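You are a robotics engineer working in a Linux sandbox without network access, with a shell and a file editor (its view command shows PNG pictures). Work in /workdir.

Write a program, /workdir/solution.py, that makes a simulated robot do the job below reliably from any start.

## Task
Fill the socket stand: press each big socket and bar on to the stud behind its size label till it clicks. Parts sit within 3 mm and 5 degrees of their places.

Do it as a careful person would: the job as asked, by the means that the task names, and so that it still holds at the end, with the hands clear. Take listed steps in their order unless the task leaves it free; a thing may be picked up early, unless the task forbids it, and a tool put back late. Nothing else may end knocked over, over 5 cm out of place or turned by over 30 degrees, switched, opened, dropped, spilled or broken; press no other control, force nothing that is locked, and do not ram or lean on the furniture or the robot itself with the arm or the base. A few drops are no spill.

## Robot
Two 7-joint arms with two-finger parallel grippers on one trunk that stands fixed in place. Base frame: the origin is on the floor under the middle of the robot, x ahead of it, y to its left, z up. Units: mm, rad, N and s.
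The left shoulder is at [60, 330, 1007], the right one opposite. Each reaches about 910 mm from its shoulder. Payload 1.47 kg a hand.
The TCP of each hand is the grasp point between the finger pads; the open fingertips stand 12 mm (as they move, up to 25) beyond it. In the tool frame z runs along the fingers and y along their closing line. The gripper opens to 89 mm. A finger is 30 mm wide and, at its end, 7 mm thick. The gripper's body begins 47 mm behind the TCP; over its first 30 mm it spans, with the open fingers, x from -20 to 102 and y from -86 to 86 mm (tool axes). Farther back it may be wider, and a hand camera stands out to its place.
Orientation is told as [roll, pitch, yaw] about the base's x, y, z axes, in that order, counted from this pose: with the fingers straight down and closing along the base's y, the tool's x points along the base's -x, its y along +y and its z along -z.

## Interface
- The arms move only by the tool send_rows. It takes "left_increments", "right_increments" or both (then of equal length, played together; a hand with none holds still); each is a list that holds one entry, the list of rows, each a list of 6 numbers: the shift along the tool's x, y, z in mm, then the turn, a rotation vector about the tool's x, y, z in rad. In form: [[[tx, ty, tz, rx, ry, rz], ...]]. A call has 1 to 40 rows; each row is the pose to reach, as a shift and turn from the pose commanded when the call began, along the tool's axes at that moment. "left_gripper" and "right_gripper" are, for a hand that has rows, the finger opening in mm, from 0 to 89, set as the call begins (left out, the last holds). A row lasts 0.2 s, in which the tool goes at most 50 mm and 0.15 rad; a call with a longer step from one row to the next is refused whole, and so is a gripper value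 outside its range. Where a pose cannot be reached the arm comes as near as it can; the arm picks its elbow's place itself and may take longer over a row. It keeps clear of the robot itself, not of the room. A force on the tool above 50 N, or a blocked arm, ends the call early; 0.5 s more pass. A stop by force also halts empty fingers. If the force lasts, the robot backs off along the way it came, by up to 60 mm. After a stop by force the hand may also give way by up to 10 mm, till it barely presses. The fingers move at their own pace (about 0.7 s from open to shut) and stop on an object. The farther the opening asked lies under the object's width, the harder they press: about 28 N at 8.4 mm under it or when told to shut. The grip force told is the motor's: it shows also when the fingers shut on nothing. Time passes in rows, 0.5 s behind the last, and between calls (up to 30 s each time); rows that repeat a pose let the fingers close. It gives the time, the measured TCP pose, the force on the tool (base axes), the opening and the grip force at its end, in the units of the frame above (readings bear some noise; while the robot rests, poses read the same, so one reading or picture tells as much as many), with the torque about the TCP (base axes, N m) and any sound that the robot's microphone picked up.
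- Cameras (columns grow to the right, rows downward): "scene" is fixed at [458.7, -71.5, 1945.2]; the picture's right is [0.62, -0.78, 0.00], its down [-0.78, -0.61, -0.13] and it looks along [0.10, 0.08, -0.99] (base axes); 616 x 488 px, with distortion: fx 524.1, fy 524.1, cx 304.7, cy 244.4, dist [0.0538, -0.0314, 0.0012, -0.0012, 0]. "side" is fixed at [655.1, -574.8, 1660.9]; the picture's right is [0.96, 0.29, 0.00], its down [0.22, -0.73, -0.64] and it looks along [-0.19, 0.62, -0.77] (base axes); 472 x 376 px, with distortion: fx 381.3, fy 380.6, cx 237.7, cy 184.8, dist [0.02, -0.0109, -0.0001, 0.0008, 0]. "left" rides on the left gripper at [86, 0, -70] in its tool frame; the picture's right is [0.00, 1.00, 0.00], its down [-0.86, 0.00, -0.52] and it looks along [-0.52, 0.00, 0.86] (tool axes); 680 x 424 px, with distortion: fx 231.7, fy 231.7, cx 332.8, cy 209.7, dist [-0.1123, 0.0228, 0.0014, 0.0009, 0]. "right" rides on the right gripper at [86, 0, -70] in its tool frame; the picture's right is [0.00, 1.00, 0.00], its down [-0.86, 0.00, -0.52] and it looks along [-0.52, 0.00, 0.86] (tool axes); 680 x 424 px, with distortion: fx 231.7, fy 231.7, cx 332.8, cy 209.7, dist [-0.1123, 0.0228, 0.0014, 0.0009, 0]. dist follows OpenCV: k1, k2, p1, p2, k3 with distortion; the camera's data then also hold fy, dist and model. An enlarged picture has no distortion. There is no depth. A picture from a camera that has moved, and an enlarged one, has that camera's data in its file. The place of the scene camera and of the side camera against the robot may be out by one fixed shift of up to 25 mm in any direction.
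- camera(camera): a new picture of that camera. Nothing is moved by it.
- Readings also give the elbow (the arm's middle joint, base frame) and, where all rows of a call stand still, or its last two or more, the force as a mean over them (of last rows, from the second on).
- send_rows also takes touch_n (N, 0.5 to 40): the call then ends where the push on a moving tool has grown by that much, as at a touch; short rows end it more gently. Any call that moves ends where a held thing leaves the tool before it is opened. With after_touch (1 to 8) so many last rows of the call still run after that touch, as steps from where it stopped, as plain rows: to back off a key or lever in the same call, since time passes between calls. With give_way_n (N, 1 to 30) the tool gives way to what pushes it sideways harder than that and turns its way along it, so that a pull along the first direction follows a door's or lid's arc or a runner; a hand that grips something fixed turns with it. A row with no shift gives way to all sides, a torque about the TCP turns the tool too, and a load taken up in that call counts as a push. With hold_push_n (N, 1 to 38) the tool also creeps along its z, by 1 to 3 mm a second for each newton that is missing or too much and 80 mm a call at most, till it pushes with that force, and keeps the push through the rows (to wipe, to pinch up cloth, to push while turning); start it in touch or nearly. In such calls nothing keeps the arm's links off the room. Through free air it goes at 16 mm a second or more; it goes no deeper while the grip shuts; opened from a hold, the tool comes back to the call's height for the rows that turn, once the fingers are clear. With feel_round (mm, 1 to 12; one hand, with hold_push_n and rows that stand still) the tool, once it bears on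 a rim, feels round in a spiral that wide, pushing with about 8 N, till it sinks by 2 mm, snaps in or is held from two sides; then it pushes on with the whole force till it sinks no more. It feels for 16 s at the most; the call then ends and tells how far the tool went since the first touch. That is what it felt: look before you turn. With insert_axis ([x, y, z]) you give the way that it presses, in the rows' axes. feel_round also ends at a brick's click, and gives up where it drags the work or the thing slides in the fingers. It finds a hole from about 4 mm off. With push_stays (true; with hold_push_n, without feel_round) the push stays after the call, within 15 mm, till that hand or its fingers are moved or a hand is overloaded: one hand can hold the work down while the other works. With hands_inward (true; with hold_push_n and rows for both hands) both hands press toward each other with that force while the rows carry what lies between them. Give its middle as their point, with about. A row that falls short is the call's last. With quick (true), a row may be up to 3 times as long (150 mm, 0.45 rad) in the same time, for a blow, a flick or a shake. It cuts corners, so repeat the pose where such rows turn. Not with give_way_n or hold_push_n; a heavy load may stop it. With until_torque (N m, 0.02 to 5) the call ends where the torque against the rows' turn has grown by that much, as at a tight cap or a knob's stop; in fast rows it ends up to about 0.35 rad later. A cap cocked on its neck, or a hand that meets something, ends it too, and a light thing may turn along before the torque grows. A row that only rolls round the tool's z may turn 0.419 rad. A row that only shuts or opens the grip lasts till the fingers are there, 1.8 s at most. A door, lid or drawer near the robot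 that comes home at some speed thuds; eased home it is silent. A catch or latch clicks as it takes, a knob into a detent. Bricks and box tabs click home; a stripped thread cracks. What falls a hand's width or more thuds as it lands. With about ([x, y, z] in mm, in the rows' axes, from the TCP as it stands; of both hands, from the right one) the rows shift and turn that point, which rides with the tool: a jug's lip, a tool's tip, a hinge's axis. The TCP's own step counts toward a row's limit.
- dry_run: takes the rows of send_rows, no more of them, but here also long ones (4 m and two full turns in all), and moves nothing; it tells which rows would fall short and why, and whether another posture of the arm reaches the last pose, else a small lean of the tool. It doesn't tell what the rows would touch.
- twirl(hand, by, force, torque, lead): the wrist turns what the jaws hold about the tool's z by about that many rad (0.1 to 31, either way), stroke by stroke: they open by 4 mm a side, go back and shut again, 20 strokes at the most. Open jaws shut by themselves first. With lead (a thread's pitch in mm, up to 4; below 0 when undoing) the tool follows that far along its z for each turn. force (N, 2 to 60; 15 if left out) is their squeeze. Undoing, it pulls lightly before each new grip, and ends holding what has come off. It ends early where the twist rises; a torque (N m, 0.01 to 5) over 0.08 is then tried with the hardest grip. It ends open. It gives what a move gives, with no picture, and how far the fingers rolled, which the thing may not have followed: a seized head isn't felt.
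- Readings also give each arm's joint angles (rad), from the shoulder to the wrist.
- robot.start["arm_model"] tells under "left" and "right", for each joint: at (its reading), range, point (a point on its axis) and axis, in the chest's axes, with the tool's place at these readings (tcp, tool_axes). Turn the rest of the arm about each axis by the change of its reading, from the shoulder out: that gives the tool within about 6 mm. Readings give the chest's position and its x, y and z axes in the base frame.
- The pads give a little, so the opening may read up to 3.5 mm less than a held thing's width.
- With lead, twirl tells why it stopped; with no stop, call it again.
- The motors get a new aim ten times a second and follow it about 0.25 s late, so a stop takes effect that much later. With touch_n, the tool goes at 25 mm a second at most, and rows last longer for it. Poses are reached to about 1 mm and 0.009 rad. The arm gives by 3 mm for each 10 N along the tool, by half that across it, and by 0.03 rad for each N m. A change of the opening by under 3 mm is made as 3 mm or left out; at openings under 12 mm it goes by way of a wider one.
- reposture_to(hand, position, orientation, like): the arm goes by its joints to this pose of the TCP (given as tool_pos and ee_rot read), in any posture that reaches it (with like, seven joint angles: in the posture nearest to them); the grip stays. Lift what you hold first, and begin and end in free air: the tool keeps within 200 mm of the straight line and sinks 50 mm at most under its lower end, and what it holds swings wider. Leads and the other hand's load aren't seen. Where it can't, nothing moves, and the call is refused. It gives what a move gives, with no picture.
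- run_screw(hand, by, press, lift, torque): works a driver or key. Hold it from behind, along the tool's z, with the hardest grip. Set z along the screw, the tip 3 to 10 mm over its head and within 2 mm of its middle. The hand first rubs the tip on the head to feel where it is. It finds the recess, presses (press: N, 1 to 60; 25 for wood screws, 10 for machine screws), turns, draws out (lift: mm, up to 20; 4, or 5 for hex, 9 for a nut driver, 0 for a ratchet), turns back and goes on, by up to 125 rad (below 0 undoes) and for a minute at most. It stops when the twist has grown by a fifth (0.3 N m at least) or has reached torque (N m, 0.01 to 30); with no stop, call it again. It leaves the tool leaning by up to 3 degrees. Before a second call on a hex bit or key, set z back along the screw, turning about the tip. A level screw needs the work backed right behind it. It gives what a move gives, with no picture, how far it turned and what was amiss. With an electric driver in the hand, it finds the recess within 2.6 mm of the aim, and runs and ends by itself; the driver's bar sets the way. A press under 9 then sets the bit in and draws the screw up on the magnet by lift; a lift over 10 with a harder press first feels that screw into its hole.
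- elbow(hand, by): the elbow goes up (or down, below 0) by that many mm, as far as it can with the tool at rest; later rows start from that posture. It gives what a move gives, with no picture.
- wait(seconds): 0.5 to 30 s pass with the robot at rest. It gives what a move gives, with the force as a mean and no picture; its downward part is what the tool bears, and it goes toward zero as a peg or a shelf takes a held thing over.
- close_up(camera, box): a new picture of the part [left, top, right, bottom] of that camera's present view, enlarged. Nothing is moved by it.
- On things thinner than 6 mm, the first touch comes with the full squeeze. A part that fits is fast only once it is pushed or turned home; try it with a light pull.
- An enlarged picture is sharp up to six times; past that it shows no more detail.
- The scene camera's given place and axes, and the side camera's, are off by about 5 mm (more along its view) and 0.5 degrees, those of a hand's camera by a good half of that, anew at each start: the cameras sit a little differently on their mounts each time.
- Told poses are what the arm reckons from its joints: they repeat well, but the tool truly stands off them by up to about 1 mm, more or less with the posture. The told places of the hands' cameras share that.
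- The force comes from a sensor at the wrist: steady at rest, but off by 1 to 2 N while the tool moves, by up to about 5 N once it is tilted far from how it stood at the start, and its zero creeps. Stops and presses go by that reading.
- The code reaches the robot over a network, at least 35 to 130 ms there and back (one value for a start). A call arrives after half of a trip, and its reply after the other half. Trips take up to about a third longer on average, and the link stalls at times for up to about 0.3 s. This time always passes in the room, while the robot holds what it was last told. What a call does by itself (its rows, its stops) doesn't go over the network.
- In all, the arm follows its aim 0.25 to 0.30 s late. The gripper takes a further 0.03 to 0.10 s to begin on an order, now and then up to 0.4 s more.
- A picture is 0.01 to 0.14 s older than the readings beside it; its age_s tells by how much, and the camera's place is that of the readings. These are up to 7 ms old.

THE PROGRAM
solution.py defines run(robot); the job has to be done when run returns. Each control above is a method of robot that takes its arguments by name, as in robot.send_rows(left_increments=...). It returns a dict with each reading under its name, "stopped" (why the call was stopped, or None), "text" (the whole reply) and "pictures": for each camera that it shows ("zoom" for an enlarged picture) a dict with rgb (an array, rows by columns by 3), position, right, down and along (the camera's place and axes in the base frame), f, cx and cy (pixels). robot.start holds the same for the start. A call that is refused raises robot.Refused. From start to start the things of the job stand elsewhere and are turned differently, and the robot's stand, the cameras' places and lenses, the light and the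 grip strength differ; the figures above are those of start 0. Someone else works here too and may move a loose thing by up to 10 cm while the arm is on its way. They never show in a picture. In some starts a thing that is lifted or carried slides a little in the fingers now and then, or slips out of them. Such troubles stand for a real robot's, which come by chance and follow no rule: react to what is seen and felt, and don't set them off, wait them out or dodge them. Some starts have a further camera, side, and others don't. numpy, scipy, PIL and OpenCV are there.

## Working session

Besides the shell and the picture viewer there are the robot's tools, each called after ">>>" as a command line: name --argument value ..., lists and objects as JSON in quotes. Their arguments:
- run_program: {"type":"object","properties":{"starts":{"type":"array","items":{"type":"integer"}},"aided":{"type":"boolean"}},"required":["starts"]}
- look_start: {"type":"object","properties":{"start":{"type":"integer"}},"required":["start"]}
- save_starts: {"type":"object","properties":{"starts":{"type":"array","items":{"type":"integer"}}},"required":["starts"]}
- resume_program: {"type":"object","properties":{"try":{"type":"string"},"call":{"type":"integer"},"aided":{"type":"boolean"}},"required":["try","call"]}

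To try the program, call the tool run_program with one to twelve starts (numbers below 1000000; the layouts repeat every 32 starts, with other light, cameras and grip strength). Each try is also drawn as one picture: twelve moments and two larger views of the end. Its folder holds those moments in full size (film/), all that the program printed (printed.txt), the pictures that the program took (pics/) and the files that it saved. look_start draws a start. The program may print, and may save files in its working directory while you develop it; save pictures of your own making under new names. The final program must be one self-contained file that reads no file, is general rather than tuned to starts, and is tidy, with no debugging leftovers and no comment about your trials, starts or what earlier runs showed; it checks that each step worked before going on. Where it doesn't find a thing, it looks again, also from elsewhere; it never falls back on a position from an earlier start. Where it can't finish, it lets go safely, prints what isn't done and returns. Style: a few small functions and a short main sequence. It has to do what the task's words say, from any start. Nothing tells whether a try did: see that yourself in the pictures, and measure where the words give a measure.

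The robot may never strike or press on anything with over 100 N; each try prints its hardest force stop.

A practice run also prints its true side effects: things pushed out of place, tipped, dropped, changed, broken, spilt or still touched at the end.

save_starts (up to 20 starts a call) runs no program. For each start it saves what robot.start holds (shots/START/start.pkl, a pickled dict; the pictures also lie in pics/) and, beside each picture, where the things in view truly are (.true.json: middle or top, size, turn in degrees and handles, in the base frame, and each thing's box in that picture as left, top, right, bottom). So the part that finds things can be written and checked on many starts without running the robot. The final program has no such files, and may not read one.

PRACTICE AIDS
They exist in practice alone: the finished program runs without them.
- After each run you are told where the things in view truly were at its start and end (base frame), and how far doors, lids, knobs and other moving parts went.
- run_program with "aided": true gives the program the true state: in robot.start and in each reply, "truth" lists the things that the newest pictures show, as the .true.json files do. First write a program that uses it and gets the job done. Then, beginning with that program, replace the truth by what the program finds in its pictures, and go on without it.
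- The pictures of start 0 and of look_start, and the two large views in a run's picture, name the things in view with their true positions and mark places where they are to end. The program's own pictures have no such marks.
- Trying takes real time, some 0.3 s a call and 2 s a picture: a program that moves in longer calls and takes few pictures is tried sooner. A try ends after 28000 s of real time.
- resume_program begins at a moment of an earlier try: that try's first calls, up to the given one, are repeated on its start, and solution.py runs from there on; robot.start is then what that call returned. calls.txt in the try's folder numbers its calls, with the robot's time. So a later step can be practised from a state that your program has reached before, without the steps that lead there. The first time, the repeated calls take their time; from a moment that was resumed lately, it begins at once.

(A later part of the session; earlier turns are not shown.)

>>> run_program --starts '[2,4,7,1,3,5]' --aided true

```text
start 2: the program ran to its end; ended at 1854 s after 1222 calls; force stops 0; side effects: none; picture: runs/015_start2/film.png
truly, at the start (base frame, mm): socket stand middle [569.0, 73.0, 916.0], turned -99.0 degrees; short ten millimetre socket middle [600.0, 301.0, 911.0], turned 153.0 degrees; short twelve millimetre socket middle [561.0, 427.0, 911.0], turned 1.0 degrees; short thirteen millimetre socket middle [495.0, -257.0, 911.0], turned 59.0 degrees; short fourteen millimetre socket middle [632.0, -175.0, 919.0], turned -127.0 degrees; short fifteen millimetre socket middle [512.0, -153.0, 919.0], turned -108.0 degrees; short seventeen millimetre socket middle [598.0, -221.0, 919.0], turned -83.0 degrees; short nineteen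 millimetre socket middle [506.0, 319.0, 919.0], turned -106.0 degrees; short twenty-two millimetre socket middle [579.0, 365.0, 919.0], turned -112.0 degrees; deep thirteen millimetre socket middle [722.0, -62.0, 938.0], turned -69.0 degrees; deep seventeen millimetre socket middle [673.0, 375.0, 938.0], turned -71.0 degrees; deep nineteen millimetre socket middle [623.0, 427.0, 938.0], turned -118.0 degrees; deep twenty-one millimetre socket middle [655.0, 309.0, 938.0], turned -86.0 degrees; deep twenty-four millimetre socket middle [694.0, 432.0, 938.0], turned -90.0 degrees; short half-inch bar middle [681.0, -251.0, 910.0], turned 115.0 degrees; long half-inch bar middle [741.0, -137.0, 962.0], turned -61.0 degrees
truly, at the end (base frame, mm): socket stand middle [569.0, 73.0, 916.0], turned -99.0 degrees; short ten millimetre socket middle [568.0, 229.0, 939.0], turned 80.0 degrees; short twelve millimetre socket middle [561.0, 186.0, 939.0], turned 83.0 degrees; short thirteen millimetre socket middle [507.0, -262.0, 919.0], turned -141.0 degrees; short fourteen millimetre socket middle [547.0, 99.0, 939.0], turned -101.0 degrees; short fifteen millimetre socket middle [540.0, 56.0, 939.0], turned 171.0 degrees; short seventeen millimetre socket middle [533.0, 12.0, 939.0], turned -8.0 degrees; short nineteen millimetre socket middle [526.0, -31.0, 939.0], turned 172.0 degrees; short twenty-two millimetre socket middle [519.0, -75.0, 939.0], turned 170.0 degrees; deep thirteen millimetre socket middle [635.0, 215.0, 959.0], turned -10.0 degrees; deep seventeen millimetre socket middle [626.0, 165.0, 958.0], turned -99.0 degrees; deep nineteen millimetre socket middle [619.0, 116.0, 958.0], turned 169.0 degrees; deep twenty-one millimetre socket middle [589.0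, 109.0, 934.0], turned -145.0 degrees; deep twenty-four millimetre socket middle [603.0, 17.0, 958.0], turned -98.0 degrees; short half-inch bar middle [685.0, -259.0, 910.0], turned 44.0 degrees; long half-inch bar middle [587.0, -82.0, 983.0], turned -11.0 degrees
#496 21 deep did not click | #571 the right arm was stopped: stopped in row 4 (right hand): the held thi | #645 the right arm was stopped: stopped in row 3 (right hand): the held thi | #721 the right arm was stopped: stopped in row 11 (right hand): the held th | #812 the right arm was stopped: stopped in row 14 (right hand): the arm was | #957 13 does not go on its stud | #1005 the right arm was stopped: out of reach | #1130 13 does not go on its stud | #1179 the right arm was stopped: out of reach | #1221 Not on their studs: ['13', '21 deep', 'bar 75', 'bar 125'] | VERDICT 13 [ -46. -404.  -20.] t0; 21 deep [-21.  42. -24.] t90; bar 75 [  91. -227.  -48.] t94 | calls 1222 pics 316 clock 1854 cpu 108 elbow 1054

start 4: the program ran to its end; ended at 922 s after 552 calls; force stops 0; side effects: none; picture: runs/015_start4/film.png
truly, at the start (base frame, mm): socket stand middle [555.0, 130.0, 916.0], turned -90.0 degrees; short ten millimetre socket middle [663.0, 286.0, 919.0], turned -99.0 degrees; short twelve millimetre socket middle [483.0, 424.0, 919.0], turned -99.0 degrees; short thirteen millimetre socket middle [513.0, -177.0, 919.0], turned -76.0 degrees; short fourteen millimetre socket middle [599.0, -97.0, 919.0], turned -86.0 degrees; short fifteen millimetre socket middle [493.0, -113.0, 919.0], turned -78.0 degrees; short seventeen millimetre socket middle [569.0, -194.0, 919.0], turned -88.0 degrees; short nineteen millimetre socket middle [513.0, 359.0, 919.0], turned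 -78.0 degrees; short twenty-two millimetre socket middle [568.0, 397.0, 915.0], turned -115.0 degrees; deep thirteen millimetre socket middle [776.0, -10.0, 938.0], turned -124.0 degrees; deep seventeen millimetre socket middle [647.0, 417.0, 912.0], turned -179.0 degrees; deep nineteen millimetre socket middle [541.0, 471.0, 938.0], turned -71.0 degrees; deep twenty-one millimetre socket middle [690.0, 369.0, 938.0], turned -75.0 degrees; deep twenty-four millimetre socket middle [680.0, 483.0, 938.0], turned -56.0 degrees; short half-inch bar middle [643.0, -190.0, 910.0], turned 120.0 degrees; long half-inch bar middle [697.0, -70.0, 962.0], turned -95.0 degrees
truly, at the end (base frame, mm): socket stand middle [555.0, 130.0, 916.0], turned -90.0 degrees; short ten millimetre socket middle [529.0, 284.0, 939.0], turned -179.0 degrees; short twelve millimetre socket middle [529.0, 240.0, 939.0], turned -179.0 degrees; short thirteen millimetre socket middle [529.0, 196.0, 939.0], turned -89.0 degrees; short fourteen millimetre socket middle [529.0, 152.0, 939.0], turned -92.0 degrees; short fifteen millimetre socket middle [529.0, 108.0, 939.0], turned -90.0 degrees; short seventeen millimetre socket middle [529.0, 64.0, 939.0], turned -89.0 degrees; short nineteen millimetre socket middle [529.0, 20.0, 939.0], turned 180.0 degrees; short twenty-two millimetre socket middle [529.0, -24.0, 939.0], turned 90.0 degrees; deep thirteen millimetre socket middle [597.0, 280.0, 959.0], turned -91.0 degrees; deep seventeen millimetre socket middle [597.0, 230.0, 959.0], turned 178.0 degrees; deep nineteen millimetre socket middle [597.0, 180.0, 958.0], turned -88.0 degrees; deep twenty-one millimetre socket middle [597.0, 130.0, 958.0], turned -91.0 degrees; deep twenty-four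 millimetre socket middle [597.0, 80.0, 959.0], turned -90.0 degrees; short half-inch bar middle [597.0, 30.0, 958.0], turned 0.0 degrees; long half-inch bar middle [597.0, -20.0, 983.0], turned -89.0 degrees
#142 14 is gone | press 19 deep True | #551 Not on their studs: none | VERDICT ALL SEATED | calls 552 pics 104 clock 922 cpu 37 elbow 1103

start 7: the program ran to its end; ended at 1146 s after 736 calls; force stops 0; side effects: none; picture: runs/015_start7/film.png
truly, at the start (base frame, mm): socket stand middle [531.0, 126.0, 916.0], turned -93.0 degrees; short ten millimetre socket middle [544.0, 360.0, 919.0], turned -80.0 degrees; short twelve millimetre socket middle [467.0, 406.0, 919.0], turned -101.0 degrees; short thirteen millimetre socket middle [472.0, -198.0, 919.0], turned -91.0 degrees; short fourteen millimetre socket middle [545.0, -100.0, 911.0], turned 104.0 degrees; short fifteen millimetre socket middle [439.0, -113.0, 919.0], turned -91.0 degrees; short seventeen millimetre socket middle [519.0, -155.0, 919.0], turned -121.0 degrees; short nineteen millimetre socket middle [448.0, 355.0, 919.0], turned -120.0 degrees; short twenty-two millimetre socket middle [511.0, 404.0, 919.0], turned -89.0 degrees; deep thirteen millimetre socket middle [717.0, -64.0, 938.0], turned -107.0 degrees; deep seventeen millimetre socket middle [617.0, 410.0, 912.0], turned -179.0 degrees; deep nineteen millimetre socket middle [535.0, 472.0, 938.0], turned -111.0 degrees; deep twenty-one millimetre socket middle [618.0, 355.0, 938.0], turned -102.0 degrees; deep twenty-four millimetre socket middle [651.0, 492.0, 938.0], turned -58.0 degrees; short half-inch bar middle [640.0, -181.0, 910.0], turned -27.0 degrees; long half-inch bar middle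 [659.0, -78.0, 962.0], turned -97.0 degrees
truly, at the end (base frame, mm): socket stand middle [531.0, 126.0, 916.0], turned -93.0 degrees; short ten millimetre socket middle [514.0, 281.0, 939.0], turned -5.0 degrees; short twelve millimetre socket middle [511.0, 237.0, 939.0], turned -93.0 degrees; short thirteen millimetre socket middle [509.0, 193.0, 939.0], turned -94.0 degrees; short fourteen millimetre socket middle [506.0, 149.0, 939.0], turned -3.0 degrees; short fifteen millimetre socket middle [504.0, 105.0, 939.0], turned -93.0 degrees; short seventeen millimetre socket middle [501.0, 61.0, 939.0], turned -93.0 degrees; short nineteen millimetre socket middle [498.0, 18.0, 939.0], turned 175.0 degrees; short twenty-two millimetre socket middle [496.0, -26.0, 939.0], turned 176.0 degrees; deep thirteen millimetre socket middle [581.0, 273.0, 959.0], turned -95.0 degrees; deep seventeen millimetre socket middle [578.0, 223.0, 959.0], turned 86.0 degrees; deep nineteen millimetre socket middle [576.0, 173.0, 959.0], turned 177.0 degrees; deep twenty-one millimetre socket middle [573.0, 123.0, 958.0], turned 176.0 degrees; deep twenty-four millimetre socket middle [570.0, 73.0, 958.0], turned -95.0 degrees; short half-inch bar middle [567.0, 24.0, 958.0], turned -95.0 degrees; long half-inch bar middle [564.0, -26.0, 983.0], turned -92.0 degrees
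press 10 True | #101 12 is gone | press 13 deep True | #460 the left arm was stopped: stopped in row 5 (left hand): the held thing | #561 the right arm was stopped: stopped in row 3 (right hand): the held thi | #634 the right arm was stopped: stopped in row 2 (right hand): the held thi | press 17 deep True | #735 Not on their studs: ['bar 75', 'bar 125'] | VERDICT ALL SEATED | calls 736 pics 161 clock 1146 cpu 54 elbow 1184

start 1: the program ran to its end; ended at 982 s after 635 calls; force stops 0; side effects: none; picture: runs/015_start1/film.png
truly, at the start (base frame, mm): socket stand middle [537.0, 173.0, 916.0], turned -89.0 degrees; short ten millimetre socket middle [648.0, 427.0, 919.0], turned -76.0 degrees; short twelve millimetre socket middle [505.0, 457.0, 919.0], turned -84.0 degrees; short thirteen millimetre socket middle [490.0, -120.0, 919.0], turned -71.0 degrees; short fourteen millimetre socket middle [587.0, -50.0, 919.0], turned -114.0 degrees; short fifteen millimetre socket middle [526.0, -54.0, 911.0], turned 118.0 degrees; short seventeen millimetre socket middle [523.0, -174.0, 912.0], turned -31.0 degrees; short nineteen millimetre socket middle [491.0, 408.0, 919.0], turned -111.0 degrees; short twenty-two millimetre socket middle [659.0, 337.0, 919.0], turned -132.0 degrees; deep thirteen millimetre socket middle [634.0, -74.0, 938.0], turned -102.0 degrees; deep seventeen millimetre socket middle [645.0, 482.0, 938.0], turned -91.0 degrees; deep nineteen millimetre socket middle [562.0, 514.0, 938.0], turned -74.0 degrees; deep twenty-one millimetre socket middle [684.0, 281.0, 938.0], turned -65.0 degrees; deep twenty-four millimetre socket middle [691.0, 525.0, 938.0], turned -89.0 degrees; short half-inch bar middle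 [700.0, -91.0, 937.0], turned -119.0 degrees; long half-inch bar middle [698.0, 20.0, 962.0], turned -73.0 degrees
truly, at the end (base frame, mm): socket stand middle [533.0, 172.0, 916.0], turned -90.0 degrees; short ten millimetre socket middle [508.0, 327.0, 939.0], turned -179.0 degrees; short twelve millimetre socket middle [508.0, 283.0, 939.0], turned -89.0 degrees; short thirteen millimetre socket middle [508.0, 239.0, 939.0], turned -90.0 degrees; short fourteen millimetre socket middle [507.0, 195.0, 939.0], turned -90.0 degrees; short fifteen millimetre socket middle [507.0, 151.0, 939.0], turned -93.0 degrees; short seventeen millimetre socket middle [507.0, 107.0, 939.0], turned -92.0 degrees; short nineteen millimetre socket middle [507.0, 63.0, 939.0], turned -180.0 degrees; short twenty-two millimetre socket middle [506.0, 19.0, 939.0], turned 179.0 degrees; deep thirteen millimetre socket middle [576.0, 322.0, 958.0], turned -89.0 degrees; deep seventeen millimetre socket middle [576.0, 272.0, 958.0], turned -179.0 degrees; deep nineteen millimetre socket middle [576.0, 222.0, 958.0], turned 178.0 degrees; deep twenty-one millimetre socket middle [575.0, 172.0, 958.0], turned -91.0 degrees; deep twenty-four millimetre socket middle [575.0, 122.0, 958.0], turned 180.0 degrees; short half-inch bar middle [575.0, 72.0, 958.0], turned -90.0 degrees; long half-inch bar middle [574.0, 22.0, 983.0], turned -91.0 degrees
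press 19 deep True | #422 the right arm was stopped: stopped in row 5 (right hand): the held thi | #498 the left arm was stopped: stopped in row 3 (left hand): the held thing | #549 the right arm was stopped: stopped in row 5 (right hand): the held thi | #634 Not on their studs: ['bar 125'] | VERDICT ALL SEATED | calls 635 pics 135 clock 982 cpu 35 elbow 1169

start 3: the program ran to its end; ended at 670 s after 453 calls; force stops 0; side effects: none; picture: runs/015_start3/film.png
truly, at the start (base frame, mm): socket stand middle [582.0, 24.0, 916.0], turned -97.0 degrees; short ten millimetre socket middle [570.0, 274.0, 919.0], turned -99.0 degrees; short twelve millimetre socket middle [540.0, 318.0, 919.0], turned -80.0 degrees; short thirteen millimetre socket middle [501.0, -338.0, 911.0], turned -170.0 degrees; short fourteen millimetre socket middle [586.0, -217.0, 911.0], turned 61.0 degrees; short fifteen millimetre socket middle [494.0, -202.0, 919.0], turned -147.0 degrees; short seventeen millimetre socket middle [598.0, -303.0, 919.0], turned -115.0 degrees; short nineteen millimetre socket middle [497.0, 260.0, 919.0], turned -107.0 degrees; short twenty-two millimetre socket middle [592.0, 340.0, 919.0], turned -112.0 degrees; deep thirteen millimetre socket middle [740.0, -126.0, 938.0], turned -102.0 degrees; deep seventeen millimetre socket middle [676.0, 337.0, 938.0], turned -91.0 degrees; deep nineteen millimetre socket middle [495.0, 383.0, 938.0], turned -113.0 degrees; deep twenty-one millimetre socket middle [700.0, 274.0, 938.0], turned -70.0 degrees; deep twenty-four millimetre socket middle [681.0, 384.0, 938.0], turned -88.0 degrees; short half-inch bar middle [672.0, -304.0, 937.0], turned -103.0 degrees; long half-inch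 bar middle [721.0, -296.0, 962.0], turned -106.0 degrees
truly, at the end (base frame, mm): socket stand middle [582.0, 24.0, 916.0], turned -97.0 degrees; short ten millimetre socket middle [574.0, 180.0, 939.0], turned 173.0 degrees; short twelve millimetre socket middle [569.0, 137.0, 939.0], turned -7.0 degrees; short thirteen millimetre socket middle [501.0, -338.0, 911.0], turned -170.0 degrees; short fourteen millimetre socket middle [586.0, -217.0, 911.0], turned 61.0 degrees; short fifteen millimetre socket middle [494.0, -202.0, 919.0], turned -147.0 degrees; short seventeen millimetre socket middle [598.0, -303.0, 919.0], turned -115.0 degrees; short nineteen millimetre socket middle [543.0, -82.0, 939.0], turned 173.0 degrees; short twenty-two millimetre socket middle [537.0, -126.0, 939.0], turned 172.0 degrees; deep thirteen millimetre socket middle [740.0, -126.0, 938.0], turned -102.0 degrees; deep seventeen millimetre socket middle [635.0, 118.0, 959.0], turned 171.0 degrees; deep nineteen millimetre socket middle [629.0, 69.0, 959.0], turned 171.0 degrees; deep twenty-one millimetre socket middle [623.0, 19.0, 959.0], turned -98.0 degrees; deep twenty-four millimetre socket middle [617.0, -30.0, 958.0], turned 175.0 degrees; short half-inch bar middle [672.0, -304.0, 937.0], turned -103.0 degrees; long half-inch bar middle [721.0, -296.0, 962.0], turned -106.0 degrees
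press 21 deep True | press 24 deep True | #277 bar 75 is not where it was | #321 bar 75 is not where it was | #366 bar 75 is not where it was | #410 bar 75 is not where it was | #452 Not on their studs: ['13', '14', '15', '17', '13 deep', 'bar 75', 'bar | VERDICT 13 [ -63. -431.  -28.] t90; 14 [  28. -266.  -28.] t90; 15 [ -59. -207.  -20.] t0; 17 [  51. -265.  -20.] t0; 13 deep [  99. -294.  -20.] t0; bar 75 [  61. -224.  -20.] t0; bar 125 [ 116. -166.  -20.] t0 | calls 453 pics 132 clock 670 cpu 36 elbow 1208

start 5: the program ran to its end; ended at 1638 s after 1052 calls; force stops 0; side effects: none; picture: runs/015_start5/film.png
truly, at the start (base frame, mm): socket stand middle [562.0, 18.0, 916.0], turned -89.0 degrees; short ten millimetre socket middle [568.0, 264.0, 919.0], turned -89.0 degrees; short twelve millimetre socket middle [533.0, 312.0, 919.0], turned -83.0 degrees; short thirteen millimetre socket middle [574.0, -292.0, 919.0], turned -81.0 degrees; short fourteen millimetre socket middle [558.0, -231.0, 911.0], turned -80.0 degrees; short fifteen millimetre socket middle [490.0, -221.0, 919.0], turned -87.0 degrees; short seventeen millimetre socket middle [625.0, -262.0, 919.0], turned -79.0 degrees; short nineteen millimetre socket middle [489.0, 246.0, 913.0], turned -9.0 degrees; short twenty-two millimetre socket middle [619.0, 319.0, 919.0], turned -120.0 degrees; deep thirteen millimetre socket middle [697.0, -200.0, 938.0], turned -66.0 degrees; deep seventeen millimetre socket middle [647.0, 256.0, 938.0], turned -93.0 degrees; deep nineteen millimetre socket middle [581.0, 400.0, 913.0], turned -74.0 degrees; deep twenty-one millimetre socket middle [669.0, 135.0, 938.0], turned -112.0 degrees; deep twenty-four millimetre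 socket middle [681.0, 410.0, 938.0], turned -66.0 degrees; short half-inch bar middle [698.0, -327.0, 910.0], turned -31.0 degrees; long half-inch bar middle [714.0, -255.0, 962.0], turned -74.0 degrees
truly, at the end (base frame, mm): socket stand middle [562.0, 18.0, 916.0], turned -89.0 degrees; short ten millimetre socket middle [532.0, 171.0, 939.0], turned -88.0 degrees; short twelve millimetre socket middle [533.0, 127.0, 939.0], turned 180.0 degrees; short thirteen millimetre socket middle [534.0, 83.0, 939.0], turned -88.0 degrees; short fourteen millimetre socket middle [535.0, 39.0, 939.0], turned -88.0 degrees; short fifteen millimetre socket middle [536.0, -5.0, 939.0], turned 2.0 degrees; short seventeen millimetre socket middle [537.0, -49.0, 939.0], turned -89.0 degrees; short nineteen millimetre socket middle [538.0, -93.0, 939.0], turned -177.0 degrees; short twenty-two millimetre socket middle [540.0, -137.0, 939.0], turned -177.0 degrees; deep thirteen millimetre socket middle [600.0, 169.0, 959.0], turned 1.0 degrees; deep seventeen millimetre socket middle [601.0, 119.0, 958.0], turned -86.0 degrees; deep nineteen millimetre socket middle [603.0, 69.0, 959.0], turned -90.0 degrees; deep twenty-one millimetre socket middle [603.0, 19.0, 959.0], turned -87.0 degrees; deep twenty-four millimetre socket middle [642.0, 338.0, 938.0], turned -23.0 degrees; short half-inch bar middle [606.0, -81.0, 958.0], turned 1.0 degrees; long half-inch bar middle [607.0, -131.0, 983.0], turned -89.0 degrees
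#384 the right arm was stopped: out of reach | #487 the left arm was stopped: out of reach | #588 no clear way to take bar 75 | #681 the left arm was stopped: stopped in row 10 (left hand): the held thin | #784 the right arm was stopped: stopped in row 3 (right hand): the held thi | #840 the left arm was stopped: stopped in row 4 (left hand): the held thing | #887 bar 75 is not where it was | #962 the left arm was stopped: out of reach | #1008 bar 75 is not where it was | #1051 Not on their studs: ['24 deep', 'bar 75'] | VERDICT 24 deep [ 38. 369. -20.] t0 | calls 1052 pics 265 clock 1638 cpu 76 elbow 927
```

```bash
cd /workdir && wc -l src/* && cat src/a_head.py src/b_see.py
```

```text
  108 src/a_head.py
  229 src/b_see.py
  272 src/c_arm.py
  450 src/d_job.py
  103 src/z_debug.py
 1162 total
"""Fills the socket stand: finds each socket and bar, stands it up if it lies, and presses it on its stud.

Lengths are in mm and angles in degrees. A hand's pose is (x, y, z, yaw, pitch): yaw is the compass
direction of its camera side, and a positive pitch points the fingers that way.
"""
import re
from dataclasses import dataclass, replace

import cv2
import numpy as np
from scipy.optimize import least_squares
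from scipy.spatial import Delaunay
from scipy.spatial.transform import Rotation

UP = np.array([0., 0., 1.])

# The stand in its own frame: x along the rows, y from label to stud, z above the bench.
STAND_HALF = (186, 66)
LABEL_Z, SEAT_Z, STUD_Z = 12, 20, 33
LABEL_TO_STUD = 24.8

# Colour of a size band, as shares of red, green and blue relative to the bench's colour.
COLOURS = dict(red=(.53, .22, .25), orange=(.51, .33, .16), yellow=(.44, .42, .14), green=(.2, .48, .32),
               teal=(.13, .39, .48), blue=(.15, .26, .59), purple=(.315, .185, .5), pink=(.36, .255, .385))


@dataclass(eq=False)
class Part:
    """A socket or bar. Its foot is the middle of its drive end, and its axis points away from that."""
    name: str
    colour: str
    length: float
    radius: float
    top_radius: float
    shoulder: float         # how far from the foot it keeps its full radius
    stud: tuple
    foot: np.ndarray = None
    axis: np.ndarray = None
    yaw: float = 0.         # direction of a flat of its square drive
    seated: bool = False
    setbacks: int = 0
    relays: int = 0

    def __post_init__(self):
        self.label = np.array([self.stud[0], self.stud[1] - LABEL_TO_STUD, LABEL_Z])
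        self.label_half = 14 if self.length < 50 else 22
        self.is_bar = self.name.startswith('bar')
        self.rim = 6.5 if self.is_bar else self.top_radius
        self.droop = 3.5 / (self.length - self.shoulder) if self.is_bar else 0     # its slope when it lies

    @property
    def upright(self):
        return self.axis[2] > .7

    def radius_at(self, s):
        return np.interp(s, [self.shoulder, self.shoulder + 5], [self.radius, self.top_radius])


class Setback(Exception):
    """A step did not go as planned."""


class Blocked(Exception):
    """A step cannot be planned as things stand."""


def socket_set():
    short = [(10, 'red', 11, 7.5), (12, 'orange', 11, 8.8), (13, 'yellow', 11, 9.4), (14, 'green', 11, 10),
             (15, 'teal', 11, 10.8), (17, 'blue', 12, 12), (19, 'purple', 13, 13), (22, 'white', 15, 15)]
    tall = [('13 deep', 'yellow', 77, 11, 9.7, 34), ('17 deep', 'blue', 77, 12, 12, 77),
            ('19 deep', 'purple', 77, 13, 13, 77), ('21 deep', 'pink', 77, 14, 14, 77),
            ('24 deep', 'black', 77, 16, 16, 77), ('bar 75', 'black', 75, 11, 8.3, 25),
            ('bar 125', 'black', 125, 11, 8.3, 25)]
    return ([Part(str(size), colour, 38, radius, top, 22, (44 * k - 154, -26.7))
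             for k, (size, colour, radius, top) in enumerate(short)]
            + [Part(*row, (50 * k - 150, 41.3)) for k, row in enumerate(tall)])


def wrap(angle, period=360):
    return (angle + period / 2) % period - period / 2


def heading(yaw):
    yaw = np.radians(yaw)
    return np.stack([np.cos(yaw), np.sin(yaw), 0 * yaw], -1)


def azimuth(v):
    return np.degrees(np.arctan2(v[..., 1], v[..., 0]))


def unit(v):
    return v / (np.linalg.norm(v, axis=-1, keepdims=True) + 1e-9)


def lattice(*ranges):
    """All combinations of the given values, along the last axis."""
    return np.stack(np.meshgrid(*ranges, indexing='ij'), -1).astype(float)


def placed(frame, points):
    """Points given in the frame (x, y, z, yaw), in base coordinates."""
    return np.asarray(points, float) @ np.array([heading(frame[3]), heading(frame[3] + 90), UP]) + frame[:3]



def stand_corners(stand):
    return placed(stand, np.array([[1, 1, 0], [1, -1, 0], [-1, -1, 0], [-1, 1, 0]]) * (*STAND_HALF, 0))

# ---------------------------------------------------------------- seeing

class View:
    """An undistorted picture, with its camera's place corrected by the mount (shift, rotation vector)."""

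    def __init__(self, picture, mount=np.zeros(6)):
        self.picture, self.maps = picture, {}
        rgb = picture['rgb'].astype(np.float32) + 1
        pixels = rgb[::4, ::4].reshape(-1, 3)
        wood = np.abs(np.log(pixels[:, [0, 2]] / pixels[:, 1:2]) - (.2, -.31)).max(1) < .11
        self.rgb = rgb
        self.relative = rgb / (np.median(pixels[wood], 0) if wood.mean() > .03 else np.float32((165, 135, 100)))
        self.remount(mount)

    def remount(self, mount):
        axes = np.array([self.picture[name] for name in ('right', 'down', 'along')])
        self.eye = self.picture['position'] + mount[:3] @ axes
        self.axes = Rotation.from_rotvec(mount[3:], degrees=True).as_matrix() @ axes
        return self

    def project(self, points):
        seen = (points - self.eye) @ self.axes.T
        return seen[..., :2] / np.maximum(seen[..., 2:], 1) * self.picture['f'] + (self.picture['cx'], self.picture['cy'])

    def shows(self, points):
        pixel = self.project(points)
        return ((pixel > 5) & (pixel < np.array(self.rgb.shape[1::-1]) - 5)).all(-1)

    def sample(self, image, points):
        """The image's values at a two-dimensional array of points; NaN outside the picture."""
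        return cv2.remap(image, self.project(points).astype(np.float32), None, cv2.INTER_LINEAR,
                         borderValue=(np.nan,) * 3)

    def likeness(self, kind):
        """How much each pixel looks like bench, metal or a band's colour, from 0 to 1."""
        if kind not in self.maps:
            light = self.relative.mean(2)
            shares = self.relative / (3 * light[..., None])
            if kind == 'bench':
                like = np.minimum(2 - np.linalg.norm(shares - 1 / 3, axis=2) / .025, 5 * light - 2)
            elif kind == 'metal':
                like = (shares[..., 2] - shares[..., 0]) / .16
            elif kind == 'black':
                like = (.65 - light) / .35
            elif kind == 'white':   # told by its black digits
                size = round(self.picture['f'] / 75) | 1
                paper = cv2.morphologyEx(light, cv2.MORPH_CLOSE, np.ones((size, size)))
                plain = (paper > .5) & (np.abs(shares[..., 1] - .325) < .04) & (shares[..., 2] > .28)
                like = 3 * cv2.GaussianBlur(np.maximum(.9 - light / paper, 0) * plain, None, size / 3.5)
            else:
                greys = np.linspace((.333, .333, .333), (.257, .313, .43), 5)
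                near = {name: 1 - np.linalg.norm(shares - np.float32(colour), axis=2)
                        / np.linalg.norm(greys - colour, axis=1).min() for name, colour in COLOURS.items()}
                nearest = np.max(list(near.values()), 0)
                self.maps.update({name: np.float32(np.clip(1.15 * like, 0, 1) * np.where(like < nearest, .3, 1))
                                  for name, like in near.items()})
                return self.maps[kind]
            self.maps[kind] = np.clip(like, 0, 1).astype(np.float32)
        return self.maps[kind]


def edges(part, upright, width, count):
    """A part's visible edges as (likeness, points just inside, points just outside).

    Their x points towards the camera and their z along the part.
    """
    def arc(radius, s, half):
        return heading(np.linspace(-half, half, count)) * radius + s * UP

    def flanks(start, end, grow):
        s = np.repeat(np.linspace(start, end, count // 2), 2)
        return np.c_[0 * s, (part.radius_at(s) + grow) * np.resize([1, -1], len(s)), s]

    def band(grow):
        along = grow * (1.5 if upright else 1)
        return np.vstack([arc(part.radius, 6 - along, 55), arc(part.radius, 20 + along, 55), flanks(9, 17, grow)])

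    def ends(grow):
        return np.vstack([arc(part.radius, -grow, 40), arc(part.rim, part.length + grow, 40)])

    found = [(part.colour, band(-width), band(width))]
    if part.colour == 'white':
        found = [('white', arc(part.radius, 13, 45), arc(part.radius, 2, 45))]
    if upright:
        return found + [('metal', *(arc(part.rim + grow, part.length, 180 - 180 / count) for grow in (-width, width)))]
    return found + [('metal', *(flanks(23, part.length - (15 if part.is_bar else 3), grow - .7) for grow in (-width, width))),
                    ('metal', ends(-1.3 * width), ends(1.3 * width))]


def match(views, part, feet, axes, width, count=8):
    """How well the views show the part at each of the poses: the geometric mean of its edges' contrasts."""
    model = edges(part, axes[0, 2] > .7, width, count)
    total, weight = np.full((len(model), len(feet)), .02), np.full((len(model), len(feet)), .1)
    for view in views:
        seen = np.flatnonzero(view.shows(feet + 13 * axes))
        if not len(seen):
            continue
        foot, axis = feet[seen], axes[seen]
        side = np.cross(axis, unit(view.eye - foot))
        slant = np.clip(np.linalg.norm(side, axis=1) / .3 - .7, 0, 1)
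        frames = np.stack([np.cross(unit(side), axis), unit(side), axis], 1)
        for k, (kind, inner, outer) in enumerate(model):
            inside, outside = (view.sample(view.likeness(kind), foot[:, None] + points @ frames)
                               for points in (inner, outer))
            contrast = inside - outside
            trust = np.isfinite(contrast).mean(1) * (1 if kind == 'metal' else slant ** 2)
            total[k, seen] += trust * np.nan_to_num(contrast).mean(1)
            weight[k, seen] += trust
    return np.maximum(total / weight, .01).prod(0) ** (1 / len(model))


def climb(score, start, spread, widths):
    """Maximises score(candidates, width) by random search in a shrinking range; gives (value, best)."""
    random, best = np.random.default_rng(0), np.array(start, float)
    for step, width in enumerate(widths):
        tries = best + random.normal(size=(40 * len(best), len(best))) * np.array(spread) * .65 ** step
        tries[0] = best
        values = score(tries, width)
        best = tries[np.argsort(-values)[:3]].mean(0)
    return score(best[None], widths[-1])[0], best


def resting(part, spots, bench):
    """Feet and axes of a part whose band is over the spots: (x, y) if it stands, (x, y, heading) if it lies."""
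    if spots.shape[1] == 2:
        return np.c_[spots, np.full(len(spots), bench)], np.tile(UP, (len(spots), 1))
    axes = unit(heading(spots[:, 2]) - part.droop * UP)
    height = bench + part.radius + (part.shoulder - 13) * part.droop
    return np.c_[spots[:, :2], np.full(len(spots), height)] - 13 * axes, axes


def sightings(views, part, spots, bench, widths, most):
    """The best few separate poses of a part near the spots, as (score, part, foot, axis)."""
    def score(tries, width):
        return match(views, part, *resting(part, tries, bench), width, 8 if len(tries) > 200 else 16)

    found = []
    values = np.array([value for first in range(0, len(spots), 9000) for value in score(spots[first:first + 9000], 2.5)])
    while len(found) < most and values.max(initial=0) > .1:
        start = spots[values.argmax()]
        values[np.linalg.norm(spots[:, :2] - start[:2], axis=1) < 15] = 0
        value, best = climb(score, start, (2, 2, 6)[:len(start)], widths)
        foot, axis = resting(part, best[None], bench)
        found.append((value * (1 if len(best) == 2 else .75), part, foot[0], axis[0]))
    return found


def overhead(views, kind, points, blur=0):
    """A map of a likeness at the points, averaged over the views that show them."""
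    layers = np.array([view.sample(cv2.GaussianBlur(view.likeness(kind), None, blur + .1), points) for view in views])
    return np.nansum(layers, 0) / np.maximum(np.isfinite(layers).sum(0), 1)


def core(part, foot, axis):
    return foot + np.linspace(6, part.length - 6, 12)[:, None] * axis


def overlap(a, b):
    """Whether two (part, foot, axis) would fill the same space."""
    return np.linalg.norm(core(*a)[:, None] - core(*b), axis=2).min() < 16


def with_headings(spots, headings=np.arange(0, 360, 15)):
    return np.c_[np.repeat(spots, len(headings), 0), np.tile(headings, len(spots))]


def read_digits(view, part, foot, axis):
    """The direction of a flat of an upright part's square, from the digits printed over each, and how sure it is."""
    angles = azimuth(view.eye - foot) + np.arange(-60, 61)
    tilt = Rotation.from_rotvec(np.cross(UP, axis))
    points = foot + tilt.apply(heading(angles)) * part.radius + np.linspace(7, 19, 25)[:, None, None] * axis
    band = np.nan_to_num(view.sample(np.log(view.rgb.mean(2)), points))
    ink = np.abs(band - cv2.blur((band[:1] + band[-1:]) / 2, (21, 1))).max(0)
    ink = np.minimum(ink, np.percentile(ink, 75))
    tries = lattice(np.arange(0, 90, .5), np.arange(16, 36, 2)).reshape(-1, 2)
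    blocks = np.clip((tries[:, 1:] - np.abs(wrap(angles - tries[:, :1], 90))) / 3 + .5, 0, 1)
    fit = unit(blocks - blocks.mean(1, keepdims=True)) @ unit(ink - ink.mean())
    return tries[fit.argmax(), 0] + .5, fit.max()


def rough_stand(view, parts, near, reach, yaws):
    """The stand's frame to a few mm, by matching a drawing of it within reach of a point."""
    drawing = np.full((124, 44, 3), (1.3, 1.5, 1.8), np.float32)
    x, y = np.moveaxis(lattice(np.arange(-184.5, 186, 3), np.arange(-64.5, 66, 3)), 2, 0)
    for part in parts:
        paint = {'black': .7, 'white': 1.5}.get(part.colour) or 3.3 * np.array(COLOURS[part.colour])
        drawing[(abs(x - part.label[0]) < part.label_half) & (abs(y - part.label[1]) < 9)] = paint
        drawing[(abs(x - part.stud[0]) < 12) & (abs(y - part.stud[1]) < 12)] = .35
    drawing[(abs(x) > 183) | (abs(y) > 63)] = (.7, .35, .7)
    area = lattice(*(np.arange(1.5 - half - reach, half + reach, 3) for half in STAND_HALF), [LABEL_Z])[:, :, 0]
    found = []
    for yaw in yaws:
        seen = np.nan_to_num(view.sample(view.relative, placed([*near[:3], yaw], area)), nan=1)
        fit = cv2.matchTemplate(seen, drawing, cv2.TM_CCOEFF_NORMED)
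        shift = 3 * np.array(np.unravel_index(fit.argmax(), fit.shape)) - reach
        found.append((fit.max(), np.r_[placed([*near[:3], yaw], [*shift, 0]), yaw]))
    return max(found, key=lambda f: f[0])


def find_labels(view, parts, stand, reach=6):
    """Pairs of a label's middle in the stand's frame and the pixel where the view shows it, found by its edges."""
    ink, pairs = view.rgb.min(2), []
    shifts = lattice(*[np.arange(-reach, reach + .1, .25)] * 2, [0]).reshape(-1, 1, 3)
    for part in parts:
        half = part.label_half
        sides = np.array([[(x, y, 0) for y in np.linspace(-6, 4, 8)] for x in (-half, half)]
                         + [[(x, -9, 0) for x in np.linspace(3 - half, half - 3, 8)]]) + part.label
        outward = np.array([[(-.7, 0, 0)], [(.7, 0, 0)], [(0, -.7, 0)]])
        if part.colour in ('white', 'pink') or not view.shows(placed(stand, sides)).all():
            continue
        paper, paint = (view.sample(ink, placed(stand, shifts + (sides + way * outward).reshape(-1, 3))) for way in (1, -1))
        steps = np.nan_to_num((paper - paint) / (paper + paint + 20)).clip(1e-3).reshape(-1, 3, 8)
        fit = np.exp(np.log(steps).mean((1, 2)))
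        best = shifts[fit.argmax(), 0]
        peak = (fit > .85 * fit.max()) & (np.abs(shifts[:, 0] - best).max(1) < 1)
        inside = placed(stand, sides - 1.6 * outward + best)
        colours = {name: np.nan_to_num(view.sample(view.likeness(name), inside)).mean() for name in [*COLOURS, 'black']}
        if fit.max() > .07 and np.abs(best).max() < reach and max(colours, key=colours.get) == part.colour:
            pairs.append((part.label, view.project(placed(stand, part.label + shifts[peak, 0].mean(0)))))
    return pairs


def label_errors(view, pairs, stand):
    """By how many mm each label is seen off the place that this frame of the stand gives it."""
    points = placed(stand, [label for label, _ in pairs])
    scale = np.linalg.norm(points - view.eye, axis=1, keepdims=True) / view.picture['f']
    return ((view.project(points) - [pixel for _, pixel in pairs]) * scale).ravel()
```

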